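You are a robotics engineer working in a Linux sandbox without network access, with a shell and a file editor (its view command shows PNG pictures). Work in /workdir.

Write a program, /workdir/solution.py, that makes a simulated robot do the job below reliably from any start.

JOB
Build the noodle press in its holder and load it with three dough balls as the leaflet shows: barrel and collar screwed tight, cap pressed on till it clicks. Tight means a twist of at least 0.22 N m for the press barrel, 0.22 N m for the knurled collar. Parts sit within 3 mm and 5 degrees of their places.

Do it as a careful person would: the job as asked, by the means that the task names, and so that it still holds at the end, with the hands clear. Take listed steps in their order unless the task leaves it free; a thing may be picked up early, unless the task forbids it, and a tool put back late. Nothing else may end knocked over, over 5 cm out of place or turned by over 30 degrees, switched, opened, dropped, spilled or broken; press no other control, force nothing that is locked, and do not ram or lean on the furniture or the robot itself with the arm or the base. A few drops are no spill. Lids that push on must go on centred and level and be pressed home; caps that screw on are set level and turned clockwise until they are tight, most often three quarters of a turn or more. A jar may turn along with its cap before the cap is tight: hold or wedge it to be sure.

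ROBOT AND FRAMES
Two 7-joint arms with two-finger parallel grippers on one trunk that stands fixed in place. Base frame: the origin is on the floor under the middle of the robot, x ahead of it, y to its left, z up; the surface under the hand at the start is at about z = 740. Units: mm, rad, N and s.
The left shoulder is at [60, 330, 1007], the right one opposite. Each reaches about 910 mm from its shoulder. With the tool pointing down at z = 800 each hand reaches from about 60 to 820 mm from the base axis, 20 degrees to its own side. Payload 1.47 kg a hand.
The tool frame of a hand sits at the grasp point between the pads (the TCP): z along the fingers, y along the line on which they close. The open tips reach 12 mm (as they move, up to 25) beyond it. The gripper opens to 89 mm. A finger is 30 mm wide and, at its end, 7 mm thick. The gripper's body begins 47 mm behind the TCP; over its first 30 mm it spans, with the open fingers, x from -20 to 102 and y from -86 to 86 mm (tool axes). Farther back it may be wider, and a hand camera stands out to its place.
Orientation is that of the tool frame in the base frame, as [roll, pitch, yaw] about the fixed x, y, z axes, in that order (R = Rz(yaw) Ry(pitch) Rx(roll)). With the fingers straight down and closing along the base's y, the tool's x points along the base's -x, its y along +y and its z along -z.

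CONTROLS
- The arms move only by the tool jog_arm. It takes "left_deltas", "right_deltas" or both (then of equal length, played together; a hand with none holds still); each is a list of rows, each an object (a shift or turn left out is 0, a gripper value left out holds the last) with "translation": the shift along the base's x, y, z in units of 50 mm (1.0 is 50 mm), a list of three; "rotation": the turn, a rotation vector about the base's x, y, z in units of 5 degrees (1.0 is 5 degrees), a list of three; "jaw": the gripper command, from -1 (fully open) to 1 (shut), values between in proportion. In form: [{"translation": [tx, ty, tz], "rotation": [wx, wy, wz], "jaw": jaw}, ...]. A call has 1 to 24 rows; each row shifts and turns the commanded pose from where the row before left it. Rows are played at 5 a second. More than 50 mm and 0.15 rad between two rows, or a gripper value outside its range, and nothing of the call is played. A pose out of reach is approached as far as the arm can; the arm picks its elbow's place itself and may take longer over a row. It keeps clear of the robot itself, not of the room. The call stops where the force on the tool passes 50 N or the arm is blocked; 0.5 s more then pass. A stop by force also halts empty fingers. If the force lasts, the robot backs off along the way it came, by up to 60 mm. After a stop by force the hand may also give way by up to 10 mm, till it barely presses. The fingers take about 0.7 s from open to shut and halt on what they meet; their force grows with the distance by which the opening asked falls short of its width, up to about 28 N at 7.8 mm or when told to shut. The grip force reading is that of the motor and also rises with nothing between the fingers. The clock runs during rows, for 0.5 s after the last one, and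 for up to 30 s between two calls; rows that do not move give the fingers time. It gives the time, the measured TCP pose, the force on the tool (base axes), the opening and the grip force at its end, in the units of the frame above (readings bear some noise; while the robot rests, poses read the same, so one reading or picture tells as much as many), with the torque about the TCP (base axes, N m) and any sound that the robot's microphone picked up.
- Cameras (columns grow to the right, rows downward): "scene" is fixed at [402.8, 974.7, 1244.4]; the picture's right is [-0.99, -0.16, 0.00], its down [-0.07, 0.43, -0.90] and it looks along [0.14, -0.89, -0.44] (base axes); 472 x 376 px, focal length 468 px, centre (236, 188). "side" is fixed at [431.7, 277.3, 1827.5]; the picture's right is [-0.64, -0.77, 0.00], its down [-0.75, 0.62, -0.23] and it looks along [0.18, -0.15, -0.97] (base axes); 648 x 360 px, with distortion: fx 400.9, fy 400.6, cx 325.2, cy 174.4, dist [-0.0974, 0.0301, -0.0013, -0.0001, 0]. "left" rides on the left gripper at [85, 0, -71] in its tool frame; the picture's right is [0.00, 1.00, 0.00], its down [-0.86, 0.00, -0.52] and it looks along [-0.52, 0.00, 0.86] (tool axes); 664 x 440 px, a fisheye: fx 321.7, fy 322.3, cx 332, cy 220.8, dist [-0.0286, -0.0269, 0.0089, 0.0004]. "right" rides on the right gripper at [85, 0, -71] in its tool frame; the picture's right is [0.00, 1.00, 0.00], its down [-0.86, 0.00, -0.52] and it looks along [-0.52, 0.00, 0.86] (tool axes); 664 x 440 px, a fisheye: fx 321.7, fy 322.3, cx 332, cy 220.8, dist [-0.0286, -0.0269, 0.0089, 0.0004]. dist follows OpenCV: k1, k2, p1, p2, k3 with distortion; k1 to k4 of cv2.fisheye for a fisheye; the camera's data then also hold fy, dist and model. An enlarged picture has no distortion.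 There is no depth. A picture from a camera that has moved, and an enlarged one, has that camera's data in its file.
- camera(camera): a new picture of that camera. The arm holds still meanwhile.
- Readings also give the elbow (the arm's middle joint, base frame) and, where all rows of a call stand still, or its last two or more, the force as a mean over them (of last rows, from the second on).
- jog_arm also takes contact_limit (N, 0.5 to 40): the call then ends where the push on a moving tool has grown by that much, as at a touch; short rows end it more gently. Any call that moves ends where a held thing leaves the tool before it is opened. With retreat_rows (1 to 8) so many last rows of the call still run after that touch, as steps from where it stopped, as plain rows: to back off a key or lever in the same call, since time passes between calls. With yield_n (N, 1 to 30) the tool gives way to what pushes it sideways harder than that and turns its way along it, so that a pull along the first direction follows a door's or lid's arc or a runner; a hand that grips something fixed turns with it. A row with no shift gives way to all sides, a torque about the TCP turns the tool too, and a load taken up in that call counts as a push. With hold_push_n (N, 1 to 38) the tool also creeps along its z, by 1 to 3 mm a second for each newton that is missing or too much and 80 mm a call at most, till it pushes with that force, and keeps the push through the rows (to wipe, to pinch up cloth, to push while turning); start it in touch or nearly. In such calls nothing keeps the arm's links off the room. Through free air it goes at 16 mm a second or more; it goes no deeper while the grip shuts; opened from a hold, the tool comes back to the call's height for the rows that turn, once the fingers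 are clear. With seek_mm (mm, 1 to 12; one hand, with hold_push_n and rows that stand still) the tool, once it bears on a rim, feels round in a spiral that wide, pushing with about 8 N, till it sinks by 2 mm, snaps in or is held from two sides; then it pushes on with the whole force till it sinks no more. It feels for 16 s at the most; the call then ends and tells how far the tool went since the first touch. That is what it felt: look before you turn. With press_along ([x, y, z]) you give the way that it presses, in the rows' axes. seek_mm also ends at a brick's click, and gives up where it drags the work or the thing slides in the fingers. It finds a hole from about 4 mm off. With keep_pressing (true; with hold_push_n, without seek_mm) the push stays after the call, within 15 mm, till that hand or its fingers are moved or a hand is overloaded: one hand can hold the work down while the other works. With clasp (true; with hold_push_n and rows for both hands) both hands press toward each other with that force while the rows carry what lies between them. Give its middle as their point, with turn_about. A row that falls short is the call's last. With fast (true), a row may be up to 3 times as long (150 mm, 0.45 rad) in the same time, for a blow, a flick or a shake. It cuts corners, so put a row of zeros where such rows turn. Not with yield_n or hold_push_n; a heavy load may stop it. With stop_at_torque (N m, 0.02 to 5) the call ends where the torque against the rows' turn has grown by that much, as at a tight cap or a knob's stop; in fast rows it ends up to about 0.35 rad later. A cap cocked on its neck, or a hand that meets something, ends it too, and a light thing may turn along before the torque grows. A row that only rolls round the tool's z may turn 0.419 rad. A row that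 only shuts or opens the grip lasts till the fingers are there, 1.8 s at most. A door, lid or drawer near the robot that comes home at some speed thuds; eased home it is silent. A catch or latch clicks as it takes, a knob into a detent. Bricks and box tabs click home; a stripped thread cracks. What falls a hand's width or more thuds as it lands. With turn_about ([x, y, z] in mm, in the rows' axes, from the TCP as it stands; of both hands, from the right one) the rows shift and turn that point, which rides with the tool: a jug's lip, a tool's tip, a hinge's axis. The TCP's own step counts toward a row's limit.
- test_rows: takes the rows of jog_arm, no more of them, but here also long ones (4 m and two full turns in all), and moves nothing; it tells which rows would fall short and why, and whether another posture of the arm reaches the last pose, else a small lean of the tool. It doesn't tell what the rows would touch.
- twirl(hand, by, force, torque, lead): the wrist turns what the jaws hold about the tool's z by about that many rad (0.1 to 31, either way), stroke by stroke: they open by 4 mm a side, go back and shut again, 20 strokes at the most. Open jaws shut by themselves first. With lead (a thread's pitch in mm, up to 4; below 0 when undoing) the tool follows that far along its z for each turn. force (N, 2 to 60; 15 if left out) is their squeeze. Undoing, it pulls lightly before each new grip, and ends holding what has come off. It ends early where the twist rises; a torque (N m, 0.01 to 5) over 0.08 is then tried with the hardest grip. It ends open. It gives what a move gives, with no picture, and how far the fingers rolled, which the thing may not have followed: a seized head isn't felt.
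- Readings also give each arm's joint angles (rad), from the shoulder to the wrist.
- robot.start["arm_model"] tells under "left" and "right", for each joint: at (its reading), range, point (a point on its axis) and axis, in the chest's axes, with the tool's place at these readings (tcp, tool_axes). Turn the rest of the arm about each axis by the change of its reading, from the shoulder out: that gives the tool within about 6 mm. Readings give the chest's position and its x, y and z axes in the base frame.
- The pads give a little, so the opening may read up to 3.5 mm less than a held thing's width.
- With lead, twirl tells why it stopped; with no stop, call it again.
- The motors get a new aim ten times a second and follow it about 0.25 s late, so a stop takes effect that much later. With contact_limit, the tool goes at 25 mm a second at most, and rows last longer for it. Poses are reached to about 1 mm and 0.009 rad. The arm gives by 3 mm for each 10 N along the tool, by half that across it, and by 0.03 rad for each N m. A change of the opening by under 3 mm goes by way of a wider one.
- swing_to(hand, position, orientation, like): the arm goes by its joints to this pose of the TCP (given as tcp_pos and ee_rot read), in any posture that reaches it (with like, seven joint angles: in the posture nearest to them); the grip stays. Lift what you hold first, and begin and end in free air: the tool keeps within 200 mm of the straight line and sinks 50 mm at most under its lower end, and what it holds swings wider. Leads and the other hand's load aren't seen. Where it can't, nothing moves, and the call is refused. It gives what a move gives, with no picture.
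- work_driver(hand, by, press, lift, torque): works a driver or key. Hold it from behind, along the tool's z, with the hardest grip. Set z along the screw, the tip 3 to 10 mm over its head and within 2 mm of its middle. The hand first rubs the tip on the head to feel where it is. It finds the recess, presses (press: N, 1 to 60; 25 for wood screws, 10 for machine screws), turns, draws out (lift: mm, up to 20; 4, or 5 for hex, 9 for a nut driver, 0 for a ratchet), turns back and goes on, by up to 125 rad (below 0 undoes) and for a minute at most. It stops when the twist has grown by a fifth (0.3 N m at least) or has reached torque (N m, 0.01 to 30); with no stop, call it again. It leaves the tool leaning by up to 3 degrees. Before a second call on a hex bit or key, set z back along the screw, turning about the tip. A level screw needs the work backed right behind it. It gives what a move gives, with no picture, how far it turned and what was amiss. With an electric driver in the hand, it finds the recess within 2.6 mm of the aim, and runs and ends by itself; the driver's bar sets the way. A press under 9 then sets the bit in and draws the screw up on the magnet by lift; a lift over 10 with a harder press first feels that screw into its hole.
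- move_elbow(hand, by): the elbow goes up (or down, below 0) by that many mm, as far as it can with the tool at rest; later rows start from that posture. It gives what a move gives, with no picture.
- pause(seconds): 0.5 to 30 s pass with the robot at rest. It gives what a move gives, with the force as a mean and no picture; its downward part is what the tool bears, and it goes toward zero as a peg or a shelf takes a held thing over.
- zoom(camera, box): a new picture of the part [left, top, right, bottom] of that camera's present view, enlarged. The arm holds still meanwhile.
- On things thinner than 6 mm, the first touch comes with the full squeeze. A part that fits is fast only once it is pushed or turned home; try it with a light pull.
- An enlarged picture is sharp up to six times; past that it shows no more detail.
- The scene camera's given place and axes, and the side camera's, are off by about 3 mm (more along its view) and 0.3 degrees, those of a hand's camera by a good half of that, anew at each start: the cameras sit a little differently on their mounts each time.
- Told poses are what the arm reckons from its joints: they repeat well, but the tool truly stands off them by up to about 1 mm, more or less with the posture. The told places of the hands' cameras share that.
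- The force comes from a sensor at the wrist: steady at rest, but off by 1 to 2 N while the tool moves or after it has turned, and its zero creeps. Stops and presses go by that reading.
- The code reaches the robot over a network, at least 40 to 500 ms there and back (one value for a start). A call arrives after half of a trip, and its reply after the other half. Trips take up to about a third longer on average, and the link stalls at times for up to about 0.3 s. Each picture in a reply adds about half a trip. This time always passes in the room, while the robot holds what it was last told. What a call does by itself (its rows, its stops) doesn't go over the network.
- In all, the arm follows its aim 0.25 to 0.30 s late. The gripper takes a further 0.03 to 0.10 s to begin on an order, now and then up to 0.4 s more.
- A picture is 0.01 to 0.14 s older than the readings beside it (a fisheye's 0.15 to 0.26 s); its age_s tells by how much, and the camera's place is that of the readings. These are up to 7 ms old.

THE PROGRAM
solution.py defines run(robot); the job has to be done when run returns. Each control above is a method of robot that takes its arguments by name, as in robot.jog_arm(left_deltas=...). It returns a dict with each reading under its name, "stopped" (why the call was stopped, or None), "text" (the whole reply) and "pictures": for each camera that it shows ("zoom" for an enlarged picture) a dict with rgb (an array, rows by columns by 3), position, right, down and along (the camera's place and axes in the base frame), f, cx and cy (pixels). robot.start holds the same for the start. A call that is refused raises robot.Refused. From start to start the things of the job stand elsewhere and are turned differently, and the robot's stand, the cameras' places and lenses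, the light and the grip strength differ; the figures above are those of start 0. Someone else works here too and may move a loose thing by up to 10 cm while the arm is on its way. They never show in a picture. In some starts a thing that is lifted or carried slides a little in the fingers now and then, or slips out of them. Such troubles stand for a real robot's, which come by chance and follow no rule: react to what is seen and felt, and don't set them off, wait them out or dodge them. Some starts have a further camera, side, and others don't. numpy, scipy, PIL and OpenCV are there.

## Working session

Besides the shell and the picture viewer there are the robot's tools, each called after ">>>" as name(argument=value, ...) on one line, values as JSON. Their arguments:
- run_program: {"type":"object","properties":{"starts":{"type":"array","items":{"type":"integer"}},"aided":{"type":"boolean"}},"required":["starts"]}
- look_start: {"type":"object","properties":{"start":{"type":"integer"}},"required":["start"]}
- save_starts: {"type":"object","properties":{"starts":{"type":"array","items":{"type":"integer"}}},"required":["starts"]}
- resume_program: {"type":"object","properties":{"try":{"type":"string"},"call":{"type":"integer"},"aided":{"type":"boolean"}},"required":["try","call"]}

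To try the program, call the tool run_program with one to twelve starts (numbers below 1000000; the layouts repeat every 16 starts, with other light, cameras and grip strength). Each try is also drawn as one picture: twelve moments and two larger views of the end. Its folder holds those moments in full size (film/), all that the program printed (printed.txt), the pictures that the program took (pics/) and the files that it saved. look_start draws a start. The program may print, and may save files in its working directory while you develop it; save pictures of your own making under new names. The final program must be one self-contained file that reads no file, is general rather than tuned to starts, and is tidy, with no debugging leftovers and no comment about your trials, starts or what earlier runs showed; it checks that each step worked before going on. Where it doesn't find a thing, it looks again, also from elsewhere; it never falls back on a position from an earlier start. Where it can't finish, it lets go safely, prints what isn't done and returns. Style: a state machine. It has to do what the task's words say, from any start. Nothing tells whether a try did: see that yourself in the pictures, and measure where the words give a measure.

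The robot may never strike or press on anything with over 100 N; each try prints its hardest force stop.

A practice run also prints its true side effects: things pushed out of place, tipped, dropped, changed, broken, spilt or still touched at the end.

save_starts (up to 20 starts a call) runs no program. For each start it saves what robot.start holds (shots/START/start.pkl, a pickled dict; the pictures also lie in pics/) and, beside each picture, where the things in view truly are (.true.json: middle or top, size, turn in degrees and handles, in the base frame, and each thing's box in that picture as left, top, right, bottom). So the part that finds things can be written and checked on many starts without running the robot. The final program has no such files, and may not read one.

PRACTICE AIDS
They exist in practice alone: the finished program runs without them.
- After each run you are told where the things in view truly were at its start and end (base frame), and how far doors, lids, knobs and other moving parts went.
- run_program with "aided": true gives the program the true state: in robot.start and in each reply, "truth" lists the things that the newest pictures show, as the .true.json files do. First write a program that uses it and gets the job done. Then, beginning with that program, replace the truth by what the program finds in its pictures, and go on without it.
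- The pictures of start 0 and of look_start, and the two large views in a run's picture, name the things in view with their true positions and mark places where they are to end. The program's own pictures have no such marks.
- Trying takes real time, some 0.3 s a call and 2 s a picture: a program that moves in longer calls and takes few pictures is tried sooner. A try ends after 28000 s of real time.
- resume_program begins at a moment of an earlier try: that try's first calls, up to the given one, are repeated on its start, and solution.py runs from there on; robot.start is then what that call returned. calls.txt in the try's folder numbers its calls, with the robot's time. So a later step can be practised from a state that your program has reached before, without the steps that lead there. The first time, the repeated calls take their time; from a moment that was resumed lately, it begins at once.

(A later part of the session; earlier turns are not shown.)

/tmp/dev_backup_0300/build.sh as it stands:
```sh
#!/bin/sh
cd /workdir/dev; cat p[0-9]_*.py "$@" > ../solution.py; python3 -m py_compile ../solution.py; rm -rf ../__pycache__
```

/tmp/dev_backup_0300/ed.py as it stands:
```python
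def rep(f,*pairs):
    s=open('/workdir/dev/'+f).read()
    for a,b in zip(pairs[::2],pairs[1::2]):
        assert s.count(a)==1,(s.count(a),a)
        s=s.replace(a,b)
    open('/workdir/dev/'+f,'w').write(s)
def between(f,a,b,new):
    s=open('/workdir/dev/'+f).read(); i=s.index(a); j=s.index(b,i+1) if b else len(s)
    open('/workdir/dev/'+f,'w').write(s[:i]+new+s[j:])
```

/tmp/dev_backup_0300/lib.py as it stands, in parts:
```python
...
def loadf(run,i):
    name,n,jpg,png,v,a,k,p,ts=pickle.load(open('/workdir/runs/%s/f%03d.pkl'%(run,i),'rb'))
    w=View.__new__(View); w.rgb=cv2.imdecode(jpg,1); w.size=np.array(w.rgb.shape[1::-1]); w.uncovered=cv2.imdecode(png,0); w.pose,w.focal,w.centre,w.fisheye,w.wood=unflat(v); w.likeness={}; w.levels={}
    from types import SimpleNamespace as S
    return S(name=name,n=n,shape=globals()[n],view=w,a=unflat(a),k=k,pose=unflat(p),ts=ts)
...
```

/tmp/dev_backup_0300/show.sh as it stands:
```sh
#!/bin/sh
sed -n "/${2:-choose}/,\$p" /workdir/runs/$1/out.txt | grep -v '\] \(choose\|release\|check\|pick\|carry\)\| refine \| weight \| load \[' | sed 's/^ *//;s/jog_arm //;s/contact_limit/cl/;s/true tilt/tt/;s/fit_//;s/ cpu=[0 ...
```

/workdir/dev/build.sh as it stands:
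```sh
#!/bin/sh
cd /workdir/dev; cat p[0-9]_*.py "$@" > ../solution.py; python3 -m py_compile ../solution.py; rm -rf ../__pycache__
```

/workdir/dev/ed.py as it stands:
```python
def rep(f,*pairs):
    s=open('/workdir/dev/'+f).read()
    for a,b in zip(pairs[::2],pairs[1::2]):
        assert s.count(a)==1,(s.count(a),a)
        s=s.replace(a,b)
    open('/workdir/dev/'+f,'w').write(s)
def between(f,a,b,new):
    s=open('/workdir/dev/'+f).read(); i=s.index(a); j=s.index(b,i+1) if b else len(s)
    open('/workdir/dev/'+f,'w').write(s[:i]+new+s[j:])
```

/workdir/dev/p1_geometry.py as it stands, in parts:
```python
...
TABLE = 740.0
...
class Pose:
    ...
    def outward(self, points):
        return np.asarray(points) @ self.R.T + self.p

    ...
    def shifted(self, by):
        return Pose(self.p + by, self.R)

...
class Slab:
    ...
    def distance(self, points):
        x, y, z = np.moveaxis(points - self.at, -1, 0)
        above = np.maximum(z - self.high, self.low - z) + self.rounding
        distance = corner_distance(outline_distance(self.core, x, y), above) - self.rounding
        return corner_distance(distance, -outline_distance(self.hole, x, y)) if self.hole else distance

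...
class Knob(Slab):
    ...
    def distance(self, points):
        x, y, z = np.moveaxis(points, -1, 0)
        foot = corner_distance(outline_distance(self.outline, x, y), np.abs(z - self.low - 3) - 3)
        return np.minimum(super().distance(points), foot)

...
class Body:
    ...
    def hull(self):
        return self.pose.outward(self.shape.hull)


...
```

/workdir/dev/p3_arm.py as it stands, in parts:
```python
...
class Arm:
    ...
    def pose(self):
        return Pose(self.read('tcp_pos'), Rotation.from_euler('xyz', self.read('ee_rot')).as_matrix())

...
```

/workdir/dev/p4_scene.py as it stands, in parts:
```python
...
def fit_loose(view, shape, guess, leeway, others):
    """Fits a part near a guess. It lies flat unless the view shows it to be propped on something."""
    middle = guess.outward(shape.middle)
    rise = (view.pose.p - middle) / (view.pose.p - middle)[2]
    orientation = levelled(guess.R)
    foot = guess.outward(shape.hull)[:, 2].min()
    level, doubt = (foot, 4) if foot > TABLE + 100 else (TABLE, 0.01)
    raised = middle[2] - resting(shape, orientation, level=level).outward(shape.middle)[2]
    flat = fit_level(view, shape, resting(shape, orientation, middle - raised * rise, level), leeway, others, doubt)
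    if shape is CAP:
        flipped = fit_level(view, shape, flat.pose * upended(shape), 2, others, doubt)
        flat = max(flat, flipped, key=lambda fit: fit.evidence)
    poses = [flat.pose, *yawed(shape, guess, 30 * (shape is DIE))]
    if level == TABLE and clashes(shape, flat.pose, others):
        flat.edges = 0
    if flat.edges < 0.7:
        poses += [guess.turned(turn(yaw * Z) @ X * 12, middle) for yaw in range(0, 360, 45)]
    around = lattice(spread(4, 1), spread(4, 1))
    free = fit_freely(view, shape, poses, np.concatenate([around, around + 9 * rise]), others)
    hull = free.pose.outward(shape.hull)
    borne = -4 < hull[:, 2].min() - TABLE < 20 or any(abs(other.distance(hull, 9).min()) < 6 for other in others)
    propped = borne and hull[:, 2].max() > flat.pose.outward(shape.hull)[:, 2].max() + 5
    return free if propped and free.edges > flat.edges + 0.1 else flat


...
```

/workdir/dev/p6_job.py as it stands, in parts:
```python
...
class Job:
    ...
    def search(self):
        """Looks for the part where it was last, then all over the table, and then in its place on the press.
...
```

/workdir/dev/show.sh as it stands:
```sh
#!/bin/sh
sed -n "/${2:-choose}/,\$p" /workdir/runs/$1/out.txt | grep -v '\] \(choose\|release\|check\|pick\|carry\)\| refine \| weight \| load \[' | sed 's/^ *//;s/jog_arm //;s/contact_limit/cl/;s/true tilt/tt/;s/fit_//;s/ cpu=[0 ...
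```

>>> run_program(starts=[36,37], aided=true)

```text
start 36: the program ran to its end; ended at 1303 s after 567 calls; force stops 0; side effects: none; picture: runs/043_start36/film.png
truly, at the start (base frame, mm): six-sided die ring middle [424.0, 229.0, 757.0], turned 78.0 degrees; seven-hole die middle [509.0, 291.0, 747.0], turned 159.0 degrees; rubber seal middle [641.0, 358.0, 748.0], turned 91.0 degrees; dark handle yoke middle [765.0, 310.0, 749.0], turned -91.0 degrees; stiff dough ball middle [540.0, -282.0, 754.0], turned -26.0 degrees; stiff dough ball middle [487.0, 32.0, 754.0], turned -16.0 degrees; stiff dough ball middle [732.0, -72.0, 754.0], turned 52.0 degrees; plunger peg middle [527.0, 87.0, 792.0], turned 178.0 degrees; pale plunger bar middle [798.0, -155.0, 748.0], turned -88.0 degrees; press barrel middle [672.0, 248.0, 803.0], turned 117.0 degrees; knurled collar middle [688.0, -247.0, 747.0], turned 105.0 degrees; plunger cap middle [725.0, 88.0, 750.0], turned 37.0 degrees
truly, at the end (base frame, mm): six-sided die ring middle [645.0, 70.0, 771.0], turned 91.0 degrees; seven-hole die middle [645.0, 70.0, 789.0], turned 92.0 degrees; rubber seal middle [645.0, 69.0, 776.0], turned 45.0 degrees; dark handle yoke middle [646.0, 70.0, 880.0], turned -92.0 degrees; stiff dough ball middle [641.0, 69.0, 862.0], turned -58.0 degrees; stiff dough ball middle [641.0, 69.0, 810.0], turned -37.0 degrees; stiff dough ball middle [650.0, 70.0, 836.0], turned 129.0 degrees; plunger peg middle [648.0, 70.0, 928.0], turned -75.0 degrees; pale plunger bar middle [650.0, 70.0, 959.0], turned -90.0 degrees; press barrel middle [645.0, 70.0, 842.0], turned 108.0 degrees; knurled collar middle [645.0, 70.0, 896.0], turned -135.0 degrees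; plunger cap middle [651.0, 70.0, 978.0], turned 144.0 degrees
seal: it is not properly between the fingers, which are 8 mm apart
yoke: the left arm stopped on its way: stopped in row 8 (left hand): the held thing left the tool; the commanded pose is now the measured one
collar: it is not properly between the fingers, which are 0 mm apart
The press is built and loaded.

start 37: the program ran to its end; ended at 950 s after 405 calls; force stops 0; side effects: none; picture: runs/043_start37/film.png
truly, at the start (base frame, mm): six-sided die ring middle [473.0, 233.0, 757.0], turned -69.0 degrees; seven-hole die middle [461.0, 123.0, 747.0], turned 60.0 degrees; rubber seal middle [632.0, 270.0, 749.0], turned 75.0 degrees; dark handle yoke middle [735.0, 204.0, 749.0], turned -93.0 degrees; stiff dough ball middle [521.0, -266.0, 762.0], turned 48.0 degrees; stiff dough ball middle [592.0, -173.0, 754.0], turned -79.0 degrees; stiff dough ball middle [672.0, -318.0, 754.0], turned 88.0 degrees; plunger peg middle [525.0, -28.0, 792.0], turned 146.0 degrees; pale plunger bar middle [738.0, -185.0, 748.0], turned -87.0 degrees; press barrel middle [576.0, 121.0, 803.0], turned -129.0 degrees; knurled collar middle [426.0, -27.0, 747.0], turned 38.0 degrees; plunger cap middle [589.0, -353.0, 750.0], turned 114.0 degrees
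truly, at the end (base frame, mm): six-sided die ring middle [595.0, -30.0, 771.0], turned 152.0 degrees; seven-hole die middle [596.0, -30.0, 789.0], turned 31.0 degrees; rubber seal middle [595.0, -30.0, 776.0], turned -163.0 degrees; dark handle yoke middle [596.0, -30.0, 880.0], turned -91.0 degrees; stiff dough ball middle [600.0, -31.0, 810.0], turned 91.0 degrees; stiff dough ball middle [599.0, -32.0, 862.0], turned 153.0 degrees; stiff dough ball middle [591.0, -28.0, 836.0], turned -105.0 degrees; plunger peg middle [593.0, -28.0, 928.0], turned 110.0 degrees; pale plunger bar middle [591.0, -27.0, 959.0], turned -90.0 degrees; press barrel middle [595.0, -30.0, 842.0], turned -169.0 degrees; knurled collar middle [595.0, -30.0, 896.0], turned 26.0 degrees; plunger cap middle [591.0, -27.0, 978.0], turned -147.0 degrees
The press is built and loaded.
```

```bash
cd /workdir/dev; ./show.sh 043_start36 "approach seal" 170 | head -12; grep -h "weight" ../runs/043*/out.txt | awk '{print $NF}' | tr '\n' ' '; echo; grep -h -A3 "\] square" ../runs/043_start3[67]/out.txt | grep "square\|YOKE\|BAR\|stop_at" | sed 's/ cpu=[0-9]*//;s/; the commanded.*//;s/  */ /g' | cut -c1-170
```

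```text
[109 t=163] approach seal
#39 loose SEAL [642.2 357.5 750.5] tilt 10.2 yaw -1.1 e 0.90 c 1.00 err [ 1.2 -0.5 2.5] tt 11 yaw 91.0
plan left cost 3.9 grasp 0.6 lean 15 twist 76 open 73 
TROUBLE it is not properly between the fingers, which are 8 mm apart
[118 t=182] recover seal
[120 t=188] search seal
#40 loose SEAL [632.2 362.4 742.5] tilt 0.0 yaw -1.5 e 0.32 c 0.30 err [ 5.2 -1.6 0.5] tt 0 yaw 78.0
#41 loose SEAL [627.3 363.6 742.5] tilt 0.0 yaw -0.0 e 0.75 c 1.00 err [ 0.3 -0.4 0.5] tt 0 yaw 78.0
[123 t=188] approach seal
#42 loose SEAL [627.1 363.5 742.5] tilt 0.0 yaw 0.0 e 0.83 c 0.86 err [ 0.1 -0.5 0.5] tt 0 yaw 78.0
plan left cost 1.9 grasp 0.0 lean 0 twist 162 open 73 
#44 freely SEAL [605.3 108.2 813.8] tilt 2.0 yaw -29.9 e 0.87 c 1.00 err [ 0.3 -0.8 1.8] tt 2 yaw 45.0
27.9 27.2 27.5 28.0 28.0 13.2 28.0 27.9 28.0 20.8 28.0 28.5 13.3 13.7 13.5 27.6 27.8 27.3 28.0 27.1 27.9 28.1 27.8 12.2 27.8 28.2 11.9 13.6 13.5 28.4 27.2 28.0 
[322 t=694] square yoke
 #80 fit_freely YOKE [646.0 70.1 880.0] tilt 0.3 yaw 79.2 e 0.81 c 0.82 err [-0.0 0.1 -0.0] true tilt 0 yaw -101.0
 329 jog_arm {'stop_at_torque': 0.18} [646.0, 69.0, 890.3] F [-0.4, -0.5, -0.1] w 72.0
[331 t=717] square yoke
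 #81 fit_freely YOKE [646.0 70.1 879.6] tilt 0.3 yaw 89.8 e 0.79 c 0.77 err [ 0.0 0.1 -0.4] true tilt 0 yaw -90.0
[396 t=929] square collar
 #93 fit_freely YOKE [644.4 71.6 875.9] tilt 7.1 yaw 88.6 e 0.78 c 0.65 err [-1.6 1.6 -4.1] true tilt 0 yaw -91.0
[551 t=1249] square cap
 #133 fit_freely BAR [648.8 68.0 958.6] tilt 5.9 yaw 80.1 e 0.81 c 0.64 err [-1.2 -1.0 -0.4] true tilt 4 yaw -100.0
 560 jog_arm {'stop_at_torque': 0.18} [651.9, 66.7, 979.9] F [-0.2, 0.1, 0.2] w 51.9
[563 t=1293] square bar
 #134 fit_freely BAR [648.4 71.5 958.7] tilt 5.6 yaw 89.9 e 0.87 c 0.86 err [-1.6 1.5 -0.3] true tilt 4 yaw -90.0
[208 t=470] square yoke
 #55 fit_freely YOKE [595.2 -30.3 879.9] tilt 0.2 yaw 81.1 e 0.80 c 0.91 err [ 0.2 0.7 -0.1] true tilt 0 yaw -99.0
 216 jog_arm {'stop_at_torque': 0.18} [596.1, -32.2, 891.8] F [0.0, -0.1, 0.0] w 72.1
[218 t=503] square yoke
 #56 fit_freely YOKE [596.9 -31.4 878.7] tilt 1.3 yaw 90.1 e 0.79 c 0.79 err [ 0.9 -1.4 -1.3] true tilt 0 yaw -90.0
[244 t=637] square collar
 #61 fit_freely YOKE [596.1 -29.5 879.3] tilt 0.3 yaw 86.6 e 0.80 c 0.88 err [ 1.1 0.5 -0.7] true tilt 0 yaw -93.0
 251 jog_arm {'stop_at_torque': 0.18} [596.2, -31.1, 889.4] F [0.3, 0.2, 0.0] w 72.1 stopped in row 17 (right hand): the torque grew by the amount asked
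[253 t=661] square yoke
 #62 fit_freely YOKE [596.7 -31.2 879.6] tilt 0.7 yaw 88.6 e 0.82 c 0.81 err [ 0.7 -1.2 -0.4] true tilt 0 yaw -91.0
[394 t=922] square cap
 #100 fit_freely BAR [594.6 -26.0 960.9] tilt 2.7 yaw 80.7 e 0.83 c 0.65 err [1.6 1.0 1.9] true tilt 3 yaw -99.0
 401 jog_arm {'stop_at_torque': 0.18} [594.7, -27.4, 974.4] F [-0.3, 0.1, 0.1] w 52.0
[403 t=944] square bar
 #101 fit_freely BAR [592.3 -27.3 960.3] tilt 3.1 yaw 89.6 e 0.78 c 0.65 err [ 1.3 -0.3 1.3] true tilt 4 yaw -90.0
```

```bash
cd /workdir/dev; python3 - <<'E'
from ed import rep
rep('p4_scene.py',"""    borne = -4 < hull[:, 2].min() - TABLE < 20 or any(abs(other.distance(hull, 9).min()) < 6 for other in others)
    propped = borne and hull[:, 2].max() > flat.pose.outward(shape.hull)[:, 2].max() + 5
""","""    gap = hull[:, 2].min() - TABLE
    borne = -4 < gap < 20 or any(abs(other.distance(hull, 9).min()) < 6 for other in others)
    propped = borne and hull[:, 2].max() > flat.pose.outward(shape.hull)[:, 2].max() + 5
    free.pose = free.pose.shifted(-gap * rise * (gap < 4))
""")
E
python3 - <<'E'
from lib import *
import re
for f in sorted(glob.glob('/workdir/runs/0[34]*/out.txt')):
    run=f.split('/')[3]
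    for l in open(f):
        m=re.search(r'#(\d+) fit_loose (\w+) \[(.*?)\] tilt (\S+).* e (\S+) c.*err \[(.*?)\] true tilt (\d+)',l)
        if m and 5<int(m[7])<60 and m[2]!='BALL' and float(m[5])>.6 and float(m[3].split()[2])<800:
            F=loadf(run,int(m[1])); s=fit_loose(F.view,F.shape,*F.a)
            t=F.ts[0]; print(run,m[1],m[2],m[7],'old',m[6],'new',(s.pose.outward(F.shape.middle)-t['centre']).round(1))
E
```

```text
032_start20 14 SEAL 11 old -0.1 -1.0 -0.1 new [-0.1 -1.1 -0. ]
032_start20 37 SEAL 11 old -0.4 -0.3  0.7 new [-0.2 -0.1 -0.5]
032_start20 38 SEAL 11 old -0.2 -0.7  1.0 new [ 0.  -0.5 -0.3]
032_start20 39 SEAL 11 old  0.6 -1.5  0.2 new [ 0.3 -1.4 -0.1]
032_start5 24 SEAL 14 old -0.3 -0.3  1.1 new [ 0.1 -0.1  0.3]
032_start5 35 SEAL 14 old 0.4 0.4 1.2 new [0.4 0.1 0.7]
032_start5 36 SEAL 13 old 0.5 0.1 1.0 new [ 0.5 -0.5 -0.1]
032_start5 37 SEAL 13 old -0.2  0.4  1.2 new [ 0.   0.8 -0.2]
033_start23 15 SEAL 12 old -0.6 -0.3 -1.4 new [-1.  -1.5 -0.5]
033_start23 46 SEAL 12 old -0.7 -1.9  0.1 new [-0.9 -1.9 -0.3]
033_start24 124 YOKE 12 old  0.1  2.4 -2.7 new [ 0.1  2.2 -2.2]
033_start24 125 YOKE 12 old -0.9  0.3  0.0 new [-0.6  0.6 -1.4]
033_start25 28 SEAL 11 old -0.3 -0.3  0.9 new [ 0.3  0.5 -0.2]
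033_start25 59 SEAL 11 old -0.5  0.9  0.7 new [-0.8  1.  -0. ]
033_start26 36 DIE 18 old  0.1 -1.6  1.7 new [ 0.1 -1.6  1.9]
033_start26 37 DIE 18 old -1.0  0.1  0.9 new [-1.   0.1  0.9]
033_start26 38 DIE 18 old -0.6 -1.0  1.2 new [-0.6 -1.   1.2]
035_start28 44 SEAL 16 old -0.5  0.1  1.4 new [-0.7 -0.   0.3]
035_start28 45 SEAL 16 old -1.1  0.6  1.6 new [-0.3 -0.8  0.1]
035_start29 13 SEAL 14 old -1.8  0.7  1.0 new [-1.3  1.7  0.1]
035_start29 37 SEAL 14 old  0.4 -0.4  1.4 new [ 0.6 -0.1  0.7]
035_start29 63 YOKE 14 old -0.4  2.3 -2.3 new [-0.4  2.3 -2.3]
035_start29 64 YOKE 14 old 0.2 1.1 1.0 new [-0.4  0.9 -1.8]
036_start39 15 SEAL 12 old  0.4 -1.0  0.3 new [ 0.6 -0.1 -0.4]
036_start39 40 SEAL 12 old 0.2 0.5 0.1 new [-0.1  0.4 -0.6]
036_start41 27 SEAL 11 old -1.5 -1.8  0.2 new [-1.3 -1.6 -0. ]
036_start41 41 SEAL 11 old  0.0 -0.2  0.3 new [ 0.2 -0.1 -0.7]
036_start42 35 SEAL 18 old -0.1 -0.4  2.5 new [-0.4  1.   0. ]
036_start42 36 SEAL 18 old 0.5 0.3 1.4 new [-0.3  0.2  0.3]
036_start42 38 SEAL 11 old  0.6 -0.0  1.0 new [-0.  -0.3  0. ]
036_start42 39 SEAL 11 old  0.0 -0.2  1.1 new [-0.2  0.1  0.2]
036_start42 40 SEAL 11 old  0.4 -0.6  1.3 new [-0.  -0.1 -0.1]
036_start42 41 SEAL 11 old  0.1 -0.6  0.8 new [-0.4 -0.  -0.1]
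036_start45 13 SEAL 14 old -1.4 -0.3  0.9 new [-1.   0.6  0.1]
036_start45 33 SEAL 14 old -0.1 -0.0  1.7 new [0.6 1.2 0.3]
043_start36 14 SEAL 11 old -0.4 -1.1  1.7 new [ 0.4  1.4 -0.2]
043_start36 39 SEAL 11 old  1.2 -0.5  2.5 new [ 1.6  0.  -0.6]
043_start37 27 SEAL 14 old -1.1 -1.7  2.2 new [-0.4 -1.3  0.4]
043_start37 39 SEAL 14 old 0.2 0.2 3.6 new [-0.9 -3.   0.2]
```

```bash
cd /workdir/dev; ./build.sh dbg.py
```

```text
(no output)
```

>>> run_program(starts=[46,47,48,49,50,51,52,53,54,55,56,57], aided=true)

```text
start 46: the program ran to its end; ended at 1065 s after 505 calls; force stops 0; side effects: none; picture: runs/044_start46/film.png
truly, at the start (base frame, mm): six-sided die ring middle [374.0, 114.0, 757.0], turned 1.0 degrees; seven-hole die middle [614.0, 147.0, 747.0], turned 28.0 degrees; rubber seal middle [597.0, 282.0, 742.0], turned 80.0 degrees; dark handle yoke middle [772.0, 180.0, 749.0], turned -95.0 degrees; stiff dough ball middle [719.0, -116.0, 754.0], turned -10.0 degrees; stiff dough ball middle [442.0, -268.0, 754.0], turned -22.0 degrees; stiff dough ball middle [527.0, 14.0, 754.0], turned 31.0 degrees; plunger peg middle [664.0, -251.0, 792.0], turned 61.0 degrees; pale plunger bar middle [818.0, -193.0, 748.0], turned 92.0 degrees; press barrel middle [507.0, 225.0, 803.0], turned -70.0 degrees; knurled collar middle [463.0, -102.0, 747.0], turned -150.0 degrees; plunger cap middle [599.0, -377.0, 750.0], turned -167.0 degrees
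truly, at the end (base frame, mm): six-sided die ring middle [645.0, -30.0, 771.0], turned -28.0 degrees; seven-hole die middle [644.0, -30.0, 789.0], turned 92.0 degrees; rubber seal middle [644.0, -30.0, 776.0], turned -39.0 degrees; dark handle yoke middle [645.0, -30.0, 880.0], turned 89.0 degrees; stiff dough ball middle [641.0, -33.0, 810.0], turned 123.0 degrees; stiff dough ball middle [641.0, -32.0, 862.0], turned -91.0 degrees; stiff dough ball middle [649.0, -27.0, 836.0], turned -59.0 degrees; plunger peg middle [647.0, -29.0, 928.0], turned -103.0 degrees; pale plunger bar middle [649.0, -29.0, 959.0], turned -90.0 degrees; press barrel middle [645.0, -30.0, 842.0], turned -106.0 degrees; knurled collar middle [645.0, -30.0, 896.0], turned 170.0 degrees; plunger cap middle [650.0, -29.0, 978.0], turned -47.0 degrees
The press is built and loaded.

start 47: the program ran to its end; ended at 1049 s after 393 calls; force stops 0; side effects: none; picture: runs/044_start47/film.png
truly, at the start (base frame, mm): six-sided die ring middle [454.0, 160.0, 757.0], turned -7.0 degrees; seven-hole die middle [529.0, 388.0, 747.0], turned 154.0 degrees; rubber seal middle [533.0, 264.0, 742.0], turned 77.0 degrees; dark handle yoke middle [737.0, 193.0, 749.0], turned -90.0 degrees; stiff dough ball middle [498.0, 41.0, 754.0], turned 180.0 degrees; stiff dough ball middle [625.0, -200.0, 754.0], turned 153.0 degrees; stiff dough ball middle [594.0, -147.0, 754.0], turned 11.0 degrees; plunger peg middle [462.0, -134.0, 792.0], turned -19.0 degrees; pale plunger bar middle [743.0, -148.0, 748.0], turned -91.0 degrees; press barrel middle [571.0, 174.0, 803.0], turned -132.0 degrees; knurled collar middle [410.0, 1.0, 747.0], turned 2.0 degrees; plunger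 cap middle [654.0, -252.0, 750.0], turned 30.0 degrees
truly, at the end (base frame, mm): six-sided die ring middle [595.0, 21.0, 771.0], turned -30.0 degrees; seven-hole die middle [595.0, 21.0, 789.0], turned 32.0 degrees; rubber seal middle [595.0, 21.0, 776.0], turned -13.0 degrees; dark handle yoke middle [595.0, 21.0, 880.0], turned -92.0 degrees; stiff dough ball middle [590.0, 22.0, 836.0], turned 67.0 degrees; stiff dough ball middle [599.0, 20.0, 862.0], turned -128.0 degrees; stiff dough ball middle [599.0, 19.0, 810.0], turned -51.0 degrees; plunger peg middle [593.0, 21.0, 928.0], turned 11.0 degrees; pale plunger bar middle [591.0, 21.0, 959.0], turned -91.0 degrees; press barrel middle [595.0, 21.0, 842.0], turned 174.0 degrees; knurled collar middle [595.0, 21.0, 896.0], turned -25.0 degrees; plunger cap middle [590.0, 21.0, 978.0], turned 165.0 degrees; purple lined steaming tray middle [580.0, -495.0, 765.0], turned -96.0 degrees
seal: it is not properly between the fingers, which are 0 mm apart
The press is built and loaded.

start 48: the program ran to its end; ended at 938 s after 433 calls; force stops 0; side effects: none; picture: runs/044_start48/film.png
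truly, at the start (base frame, mm): six-sided die ring middle [510.0, 435.0, 757.0], turned 161.0 degrees; seven-hole die middle [494.0, 349.0, 747.0], turned -22.0 degrees; rubber seal middle [610.0, 256.0, 742.0], turned 73.0 degrees; dark handle yoke middle [779.0, 342.0, 749.0], turned -95.0 degrees; stiff dough ball middle [498.0, 205.0, 754.0], turned 47.0 degrees; stiff dough ball middle [658.0, -8.0, 754.0], turned -22.0 degrees; stiff dough ball middle [624.0, -241.0, 754.0], turned 53.0 degrees; plunger peg middle [581.0, 16.0, 792.0], turned 62.0 degrees; pale plunger bar middle [764.0, -105.0, 748.0], turned -93.0 degrees; press barrel middle [512.0, 76.0, 803.0], turned 90.0 degrees; knurled collar middle [675.0, -115.0, 747.0], turned -86.0 degrees; plunger cap middle [466.0, -20.0, 750.0], turned -102.0 degrees
truly, at the end (base frame, mm): six-sided die ring middle [645.0, 120.0, 771.0], turned 91.0 degrees; seven-hole die middle [645.0, 120.0, 789.0], turned -90.0 degrees; rubber seal middle [645.0, 120.0, 776.0], turned 147.0 degrees; dark handle yoke middle [645.0, 120.0, 880.0], turned 89.0 degrees; stiff dough ball middle [644.0, 115.0, 836.0], turned -27.0 degrees; stiff dough ball middle [645.0, 124.0, 810.0], turned -39.0 degrees; stiff dough ball middle [646.0, 124.0, 862.0], turned 145.0 degrees; plunger peg middle [644.0, 118.0, 928.0], turned 152.0 degrees; pale plunger bar middle [643.0, 117.0, 959.0], turned -90.0 degrees; press barrel middle [645.0, 120.0, 842.0], turned 67.0 degrees; knurled collar middle [645.0, 120.0, 896.0], turned 112.0 degrees; plunger cap middle [643.0, 116.0, 978.0], turned 19.0 degrees
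The press is built and loaded.

start 49: the program ran to its end; ended at 902 s after 387 calls; force stops 0; side effects: none; picture: runs/044_start49/film.png
truly, at the start (base frame, mm): six-sided die ring middle [534.0, 165.0, 757.0], turned -76.0 degrees; seven-hole die middle [395.0, 282.0, 747.0], turned -122.0 degrees; rubber seal middle [551.0, 291.0, 742.0], turned 99.0 degrees; dark handle yoke middle [731.0, 168.0, 749.0], turned -95.0 degrees; stiff dough ball middle [508.0, 2.0, 754.0], turned 19.0 degrees; stiff dough ball middle [574.0, -108.0, 754.0], turned -49.0 degrees; stiff dough ball middle [600.0, -236.0, 754.0], turned 168.0 degrees; plunger peg middle [460.0, -71.0, 792.0], turned -15.0 degrees; pale plunger bar middle [715.0, -173.0, 748.0], turned -91.0 degrees; press barrel middle [409.0, 52.0, 803.0], turned -15.0 degrees; knurled collar middle [415.0, -150.0, 747.0], turned 91.0 degrees; plunger cap middle [590.0, -316.0, 750.0], turned 12.0 degrees
truly, at the end (base frame, mm): six-sided die ring middle [595.0, 20.0, 771.0], turned -88.0 degrees; seven-hole die middle [595.0, 20.0, 789.0], turned -86.0 degrees; rubber seal middle [595.0, 20.0, 776.0], turned 147.0 degrees; dark handle yoke middle [595.0, 20.0, 880.0], turned -92.0 degrees; stiff dough ball middle [591.0, 22.0, 810.0], turned 20.0 degrees; stiff dough ball middle [598.0, 17.0, 836.0], turned 26.0 degrees; stiff dough ball middle [592.0, 24.0, 862.0], turned -60.0 degrees; plunger peg middle [597.0, 20.0, 928.0], turned -16.0 degrees; pale plunger bar middle [599.0, 19.0, 959.0], turned -91.0 degrees; press barrel middle [595.0, 20.0, 842.0], turned -21.0 degrees; knurled collar middle [595.0, 20.0, 896.0], turned 169.0 degrees; plunger cap middle [599.0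, 19.0, 978.0], turned 147.0 degrees; purple lined steaming tray middle [580.0, -495.0, 765.0], turned -96.0 degrees
The press is built and loaded.

start 50: the program ran to its end; ended at 1170 s after 549 calls; force stops 0; side effects: none; picture: runs/044_start50/film.png
truly, at the start (base frame, mm): six-sided die ring middle [544.0, 260.0, 757.0], turned -103.0 degrees; seven-hole die middle [564.0, 183.0, 747.0], turned -63.0 degrees; rubber seal middle [588.0, 400.0, 742.0], turned 96.0 degrees; dark handle yoke middle [769.0, 278.0, 749.0], turned -90.0 degrees; stiff dough ball middle [631.0, -96.0, 754.0], turned -165.0 degrees; stiff dough ball middle [465.0, 112.0, 754.0], turned -91.0 degrees; stiff dough ball middle [474.0, 18.0, 754.0], turned 141.0 degrees; plunger peg middle [534.0, 49.0, 792.0], turned -24.0 degrees; pale plunger bar middle [766.0, -65.0, 748.0], turned -98.0 degrees; press barrel middle [498.0, 455.0, 803.0], turned 132.0 degrees; knurled collar middle [400.0, 52.0, 747.0], turned 11.0 degrees; plunger cap middle [393.0, -59.0, 750.0], turned -34.0 degrees
truly, at the end (base frame, mm): six-sided die ring middle [645.0, 120.0, 771.0], turned -150.0 degrees; seven-hole die middle [649.0, 281.0, 747.0], turned -106.0 degrees; rubber seal middle [588.0, 400.0, 742.0], turned 96.0 degrees; dark handle yoke middle [769.0, 278.0, 749.0], turned -90.0 degrees; stiff dough ball middle [631.0, -96.0, 754.0], turned -165.0 degrees; stiff dough ball middle [465.0, 112.0, 754.0], turned -91.0 degrees; stiff dough ball middle [474.0, 18.0, 754.0], turned 141.0 degrees; plunger peg middle [534.0, 49.0, 792.0], turned -24.0 degrees; pale plunger bar middle [766.0, -65.0, 748.0], turned -98.0 degrees; press barrel middle [498.0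, 455.0, 803.0], turned 132.0 degrees; knurled collar middle [400.0, 52.0, 747.0], turned 11.0 degrees; plunger cap middle [393.0, -59.0, 750.0], turned -34.0 degrees
die ring: it stuck 6 mm above its place
die: it stuck 4 mm above its place
die: it stuck 3 mm above its place
die: it stuck 3 mm above its place
die: it stuck 2 mm above its place
die: it stuck 3 mm above its place
die: it stuck 3 mm above its place
die: it stuck 2 mm above its place
die: it stuck 3 mm above its place
die: it stuck 2 mm above its place
die: it is not where it was put down
Not done: fitting the die, fitting the seal, fitting the barrel, fitting the yoke, fitting the collar, fitting the dough ball 1, fitting the dough ball 2, fitting the dough ball 3, fitting the peg, fitting the bar, fitting the cap.

start 51: the program ran to its end; ended at 972 s after 394 calls; force stops 0; side effects: none; picture: runs/044_start51/film.png
truly, at the start (base frame, mm): six-sided die ring middle [453.0, 12.0, 757.0], turned 1.0 degrees; seven-hole die middle [551.0, 85.0, 747.0], turned -159.0 degrees; rubber seal middle [625.0, 135.0, 752.0], turned 90.0 degrees; dark handle yoke middle [722.0, 86.0, 749.0], turned -96.0 degrees; stiff dough ball middle [635.0, -482.0, 754.0], turned 174.0 degrees; stiff dough ball middle [636.0, -236.0, 754.0], turned 51.0 degrees; stiff dough ball middle [522.0, -201.0, 754.0], turned 50.0 degrees; plunger peg middle [345.0, -316.0, 792.0], turned 71.0 degrees; pale plunger bar middle [718.0, -272.0, 748.0], turned -85.0 degrees; press barrel middle [528.0, 217.0, 803.0], turned -44.0 degrees; knurled collar middle [427.0, -188.0, 747.0], turned -32.0 degrees; plunger cap middle [640.0, -334.0, 750.0], turned -97.0 degrees
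truly, at the end (base frame, mm): six-sided die ring middle [595.0, -130.0, 771.0], turned -29.0 degrees; seven-hole die middle [594.0, -130.0, 789.0], turned -149.0 degrees; rubber seal middle [595.0, -130.0, 776.0], turned 60.0 degrees; dark handle yoke middle [595.0, -129.0, 880.0], turned -91.0 degrees; stiff dough ball middle [590.0, -130.0, 862.0], turned -80.0 degrees; stiff dough ball middle [600.0, -130.0, 836.0], turned -27.0 degrees; stiff dough ball middle [591.0, -132.0, 810.0], turned 56.0 degrees; plunger peg middle [597.0, -129.0, 928.0], turned 86.0 degrees; pale plunger bar middle [599.0, -129.0, 959.0], turned -90.0 degrees; press barrel middle [595.0, -130.0, 842.0], turned -64.0 degrees; knurled collar middle [595.0, -130.0, 896.0], turned -101.0 degrees; plunger cap middle [599.0, -129.0, 978.0], turned 43.0 degrees
yoke: it has slid in the fingers
The press is built and loaded.

start 52: the program ran to its end; ended at 955 s after 432 calls; force stops 0; side effects: none; picture: runs/044_start52/film.png
truly, at the start (base frame, mm): six-sided die ring middle [424.0, 229.0, 757.0], turned 78.0 degrees; seven-hole die middle [509.0, 291.0, 747.0], turned 159.0 degrees; rubber seal middle [641.0, 358.0, 748.0], turned 91.0 degrees; dark handle yoke middle [765.0, 310.0, 749.0], turned -91.0 degrees; stiff dough ball middle [540.0, -282.0, 754.0], turned -26.0 degrees; stiff dough ball middle [487.0, 32.0, 754.0], turned -16.0 degrees; stiff dough ball middle [732.0, -72.0, 754.0], turned 52.0 degrees; plunger peg middle [527.0, 87.0, 792.0], turned 178.0 degrees; pale plunger bar middle [798.0, -155.0, 748.0], turned -88.0 degrees; press barrel middle [672.0, 248.0, 803.0], turned 117.0 degrees; knurled collar middle [688.0, -247.0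, 747.0], turned 105.0 degrees; plunger cap middle [725.0, 88.0, 750.0], turned 37.0 degrees
truly, at the end (base frame, mm): six-sided die ring middle [645.0, 70.0, 771.0], turned 90.0 degrees; seven-hole die middle [645.0, 70.0, 789.0], turned 90.0 degrees; rubber seal middle [644.0, 70.0, 776.0], turned 48.0 degrees; dark handle yoke middle [645.0, 69.0, 880.0], turned -90.0 degrees; stiff dough ball middle [646.0, 66.0, 862.0], turned -55.0 degrees; stiff dough ball middle [643.0, 74.0, 836.0], turned -15.0 degrees; stiff dough ball middle [646.0, 65.0, 810.0], turned 2.0 degrees; plunger peg middle [644.0, 72.0, 928.0], turned -93.0 degrees; pale plunger bar middle [644.0, 73.0, 959.0], turned -90.0 degrees; press barrel middle [645.0, 70.0, 842.0], turned 108.0 degrees; knurled collar middle [645.0, 70.0, 896.0], turned -132.0 degrees; plunger cap middle [643.0, 75.0, 978.0], turned 144.0 degrees
The press is built and loaded.

start 53: the program ran to its end; ended at 884 s after 384 calls; force stops 0; side effects: none; picture: runs/044_start53/film.png
truly, at the start (base frame, mm): six-sided die ring middle [473.0, 233.0, 757.0], turned -69.0 degrees; seven-hole die middle [461.0, 123.0, 747.0], turned 60.0 degrees; rubber seal middle [632.0, 270.0, 749.0], turned 75.0 degrees; dark handle yoke middle [735.0, 204.0, 749.0], turned -93.0 degrees; stiff dough ball middle [521.0, -266.0, 762.0], turned 48.0 degrees; stiff dough ball middle [592.0, -173.0, 754.0], turned -79.0 degrees; stiff dough ball middle [672.0, -318.0, 754.0], turned 88.0 degrees; plunger peg middle [525.0, -28.0, 792.0], turned 146.0 degrees; pale plunger bar middle [738.0, -185.0, 748.0], turned -87.0 degrees; press barrel middle [576.0, 121.0, 803.0], turned -129.0 degrees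; knurled collar middle [426.0, -27.0, 747.0], turned 38.0 degrees; plunger cap middle [589.0, -353.0, 750.0], turned 114.0 degrees
truly, at the end (base frame, mm): six-sided die ring middle [595.0, -30.0, 771.0], turned 150.0 degrees; seven-hole die middle [595.0, -30.0, 789.0], turned 150.0 degrees; rubber seal middle [594.0, -30.0, 776.0], turned -147.0 degrees; dark handle yoke middle [595.0, -30.0, 880.0], turned -91.0 degrees; stiff dough ball middle [597.0, -26.0, 810.0], turned 93.0 degrees; stiff dough ball middle [595.0, -25.0, 862.0], turned -160.0 degrees; stiff dough ball middle [594.0, -35.0, 836.0], turned 148.0 degrees; plunger peg middle [595.0, -32.0, 928.0], turned 176.0 degrees; pale plunger bar middle [595.0, -34.0, 959.0], turned -89.0 degrees; press barrel middle [595.0, -30.0, 842.0], turned -168.0 degrees; knurled collar middle [595.0, -30.0, 896.0], turned 117.0 degrees; plunger cap middle [594.0, -34.0, 978.0], turned 159.0 degrees
yoke: it has slid in the fingers
The press is built and loaded.

start 54: the program ran to its end; ended at 1047 s after 482 calls; force stops 0; side effects: none; picture: runs/044_start54/film.png
truly, at the start (base frame, mm): six-sided die ring middle [536.0, 211.0, 757.0], turned 171.0 degrees; seven-hole die middle [454.0, 368.0, 747.0], turned 46.0 degrees; rubber seal middle [625.0, 366.0, 742.0], turned 89.0 degrees; dark handle yoke middle [787.0, 358.0, 749.0], turned -92.0 degrees; stiff dough ball middle [707.0, 278.0, 754.0], turned 23.0 degrees; stiff dough ball middle [680.0, -244.0, 754.0], turned 137.0 degrees; stiff dough ball middle [522.0, -6.0, 754.0], turned -61.0 degrees; plunger peg middle [685.0, -156.0, 792.0], turned 61.0 degrees; pale plunger bar middle [792.0, -32.0, 748.0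], turned 80.0 degrees; press barrel middle [628.0, 282.0, 803.0], turned -75.0 degrees; knurled collar middle [436.0, -104.0, 747.0], turned 156.0 degrees; plunger cap middle [673.0, -50.0, 750.0], turned 7.0 degrees
truly, at the end (base frame, mm): six-sided die ring middle [645.0, 120.0, 771.0], turned 89.0 degrees; seven-hole die middle [644.0, 120.0, 789.0], turned 90.0 degrees; rubber seal middle [645.0, 120.0, 776.0], turned 57.0 degrees; dark handle yoke middle [645.0, 120.0, 880.0], turned -91.0 degrees; stiff dough ball middle [642.0, 124.0, 810.0], turned 82.0 degrees; stiff dough ball middle [643.0, 125.0, 862.0], turned -150.0 degrees; plunger peg middle [645.0, 118.0, 928.0], turned 62.0 degrees; pale plunger bar middle [646.0, 117.0, 959.0], turned 90.0 degrees; press barrel middle [645.0, 120.0, 842.0], turned -101.0 degrees; knurled collar middle [645.0, 120.0, 896.0], turned -141.0 degrees; plunger cap middle [646.0, 116.0, 978.0], turned 68.0 degrees
seal: the fingers met something on the way down
bar: it is not properly between the fingers, which are 0 mm apart
The press is built and loaded.

start 55: the program ran to its end; ended at 924 s after 388 calls; force stops 0; side effects: none; picture: runs/044_start55/film.png
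truly, at the start (base frame, mm): six-sided die ring middle [360.0, 261.0, 757.0], turned -122.0 degrees; seven-hole die middle [538.0, 302.0, 747.0], turned -98.0 degrees; rubber seal middle [588.0, 402.0, 749.0], turned 90.0 degrees; dark handle yoke middle [723.0, 233.0, 749.0], turned 88.0 degrees; stiff dough ball middle [441.0, -72.0, 754.0], turned 90.0 degrees; stiff dough ball middle [384.0, -212.0, 754.0], turned -37.0 degrees; stiff dough ball middle [526.0, 148.0, 754.0], turned -40.0 degrees; plunger peg middle [592.0, -209.0, 792.0], turned 120.0 degrees; pale plunger bar middle [688.0, -104.0, 748.0], turned -93.0 degrees; press barrel middle [626.0, 286.0, 803.0], turned -118.0 degrees; knurled collar middle [595.0, -60.0, 747.0], turned -111.0 degrees; plunger cap middle [464.0, 196.0, 750.0], turned -164.0 degrees
truly, at the end (base frame, mm): six-sided die ring middle [595.0, 120.0, 771.0], turned -148.0 degrees; seven-hole die middle [595.0, 120.0, 789.0], turned -28.0 degrees; rubber seal middle [595.0, 121.0, 776.0], turned 34.0 degrees; dark handle yoke middle [596.0, 120.0, 880.0], turned 88.0 degrees; stiff dough ball middle [595.0, 125.0, 836.0], turned -122.0 degrees; stiff dough ball middle [594.0, 116.0, 862.0], turned 19.0 degrees; stiff dough ball middle [596.0, 116.0, 810.0], turned 62.0 degrees; plunger peg middle [595.0, 122.0, 928.0], turned 149.0 degrees; pale plunger bar middle [595.0, 125.0, 959.0], turned -90.0 degrees; press barrel middle [595.0, 120.0, 842.0], turned -126.0 degrees; knurled collar middle [595.0, 120.0, 896.0], turned -157.0 degrees; plunger cap middle [596.0, 125.0, 978.0], turned -134.0 degrees; purple lined steaming tray middle [580.0, -395.0, 765.0], turned -96.0 degrees
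The press is built and loaded.

start 56: the program ran to its end; ended at 959 s after 418 calls; force stops 0; side effects: none; picture: runs/044_start56/film.png
truly, at the start (base frame, mm): six-sided die ring middle [550.0, 242.0, 757.0], turned 115.0 degrees; seven-hole die middle [451.0, 365.0, 747.0], turned -150.0 degrees; rubber seal middle [604.0, 449.0, 742.0], turned 67.0 degrees; dark handle yoke middle [782.0, 373.0, 749.0], turned -93.0 degrees; stiff dough ball middle [679.0, -53.0, 754.0], turned 143.0 degrees; stiff dough ball middle [413.0, 98.0, 754.0], turned -177.0 degrees; stiff dough ball middle [528.0, 146.0, 754.0], turned -103.0 degrees; plunger peg middle [671.0, 39.0, 792.0], turned 179.0 degrees; pale plunger bar middle [782.0, -8.0, 748.0], turned -90.0 degrees; press barrel middle [684.0, 340.0, 803.0], turned -108.0 degrees; knurled collar middle [447.0, 191.0, 747.0], turned -75.0 degrees; plunger cap middle [687.0, -131.0, 750.0], turned 108.0 degrees
truly, at the end (base frame, mm): six-sided die ring middle [645.0, 170.0, 771.0], turned 91.0 degrees; seven-hole die middle [646.0, 170.0, 789.0], turned -150.0 degrees; rubber seal middle [645.0, 169.0, 776.0], turned 126.0 degrees; dark handle yoke middle [645.0, 169.0, 880.0], turned -91.0 degrees; stiff dough ball middle [645.0, 165.0, 810.0], turned 104.0 degrees; stiff dough ball middle [646.0, 174.0, 836.0], turned -168.0 degrees; stiff dough ball middle [643.0, 166.0, 862.0], turned 9.0 degrees; plunger peg middle [645.0, 172.0, 928.0], turned -163.0 degrees; pale plunger bar middle [646.0, 174.0, 959.0], turned -90.0 degrees; press barrel middle [645.0, 170.0, 842.0], turned -137.0 degrees; knurled collar middle [645.0, 170.0, 896.0], turned -56.0 degrees; plunger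 cap middle [645.0, 175.0, 978.0], turned 122.0 degrees
barrel: it is not properly between the fingers, which are 48 mm apart
The press is built and loaded.

start 57: the program ran to its end; ended at 1008 s after 481 calls; force stops 0; side effects: none; picture: runs/044_start57/film.png
truly, at the start (base frame, mm): six-sided die ring middle [558.0, 246.0, 757.0], turned -140.0 degrees; seven-hole die middle [617.0, 507.0, 747.0], turned -76.0 degrees; rubber seal middle [699.0, 431.0, 748.0], turned 75.0 degrees; dark handle yoke middle [837.0, 358.0, 749.0], turned -85.0 degrees; stiff dough ball middle [664.0, -10.0, 754.0], turned 119.0 degrees; stiff dough ball middle [583.0, 74.0, 754.0], turned 136.0 degrees; stiff dough ball middle [520.0, -121.0, 754.0], turned -27.0 degrees; plunger peg middle [563.0, -57.0, 792.0], turned -132.0 degrees; pale plunger bar middle [821.0, -82.0, 748.0], turned 79.0 degrees; press barrel middle [688.0, 307.0, 803.0], turned 75.0 degrees; knurled collar middle [489.0, 36.0, 747.0], turned -162.0 degrees; plunger cap middle [453.0, -195.0, 750.0], turned -141.0 degrees
truly, at the end (base frame, mm): six-sided die ring middle [695.0, 120.0, 771.0], turned -148.0 degrees; seven-hole die middle [695.0, 121.0, 789.0], turned 150.0 degrees; rubber seal middle [695.0, 121.0, 776.0], turned 18.0 degrees; dark handle yoke middle [695.0, 121.0, 880.0], turned -90.0 degrees; stiff dough ball middle [691.0, 118.0, 810.0], turned 164.0 degrees; stiff dough ball middle [691.0, 118.0, 862.0], turned -86.0 degrees; stiff dough ball middle [699.0, 123.0, 836.0], turned 110.0 degrees; plunger peg middle [696.0, 122.0, 928.0], turned -90.0 degrees; pale plunger bar middle [697.0, 124.0, 959.0], turned 90.0 degrees; press barrel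 middle [695.0, 120.0, 842.0], turned 52.0 degrees; knurled collar middle [695.0, 120.0, 896.0], turned -98.0 degrees; plunger cap middle [698.0, 125.0, 978.0], turned -66.0 degrees
yoke: the left arm stopped on its way: stopped in row 7 (left hand): the held thing left the tool; the commanded pose is now the measured one
yoke: it has slid in the fingers
The press is built and loaded.
```

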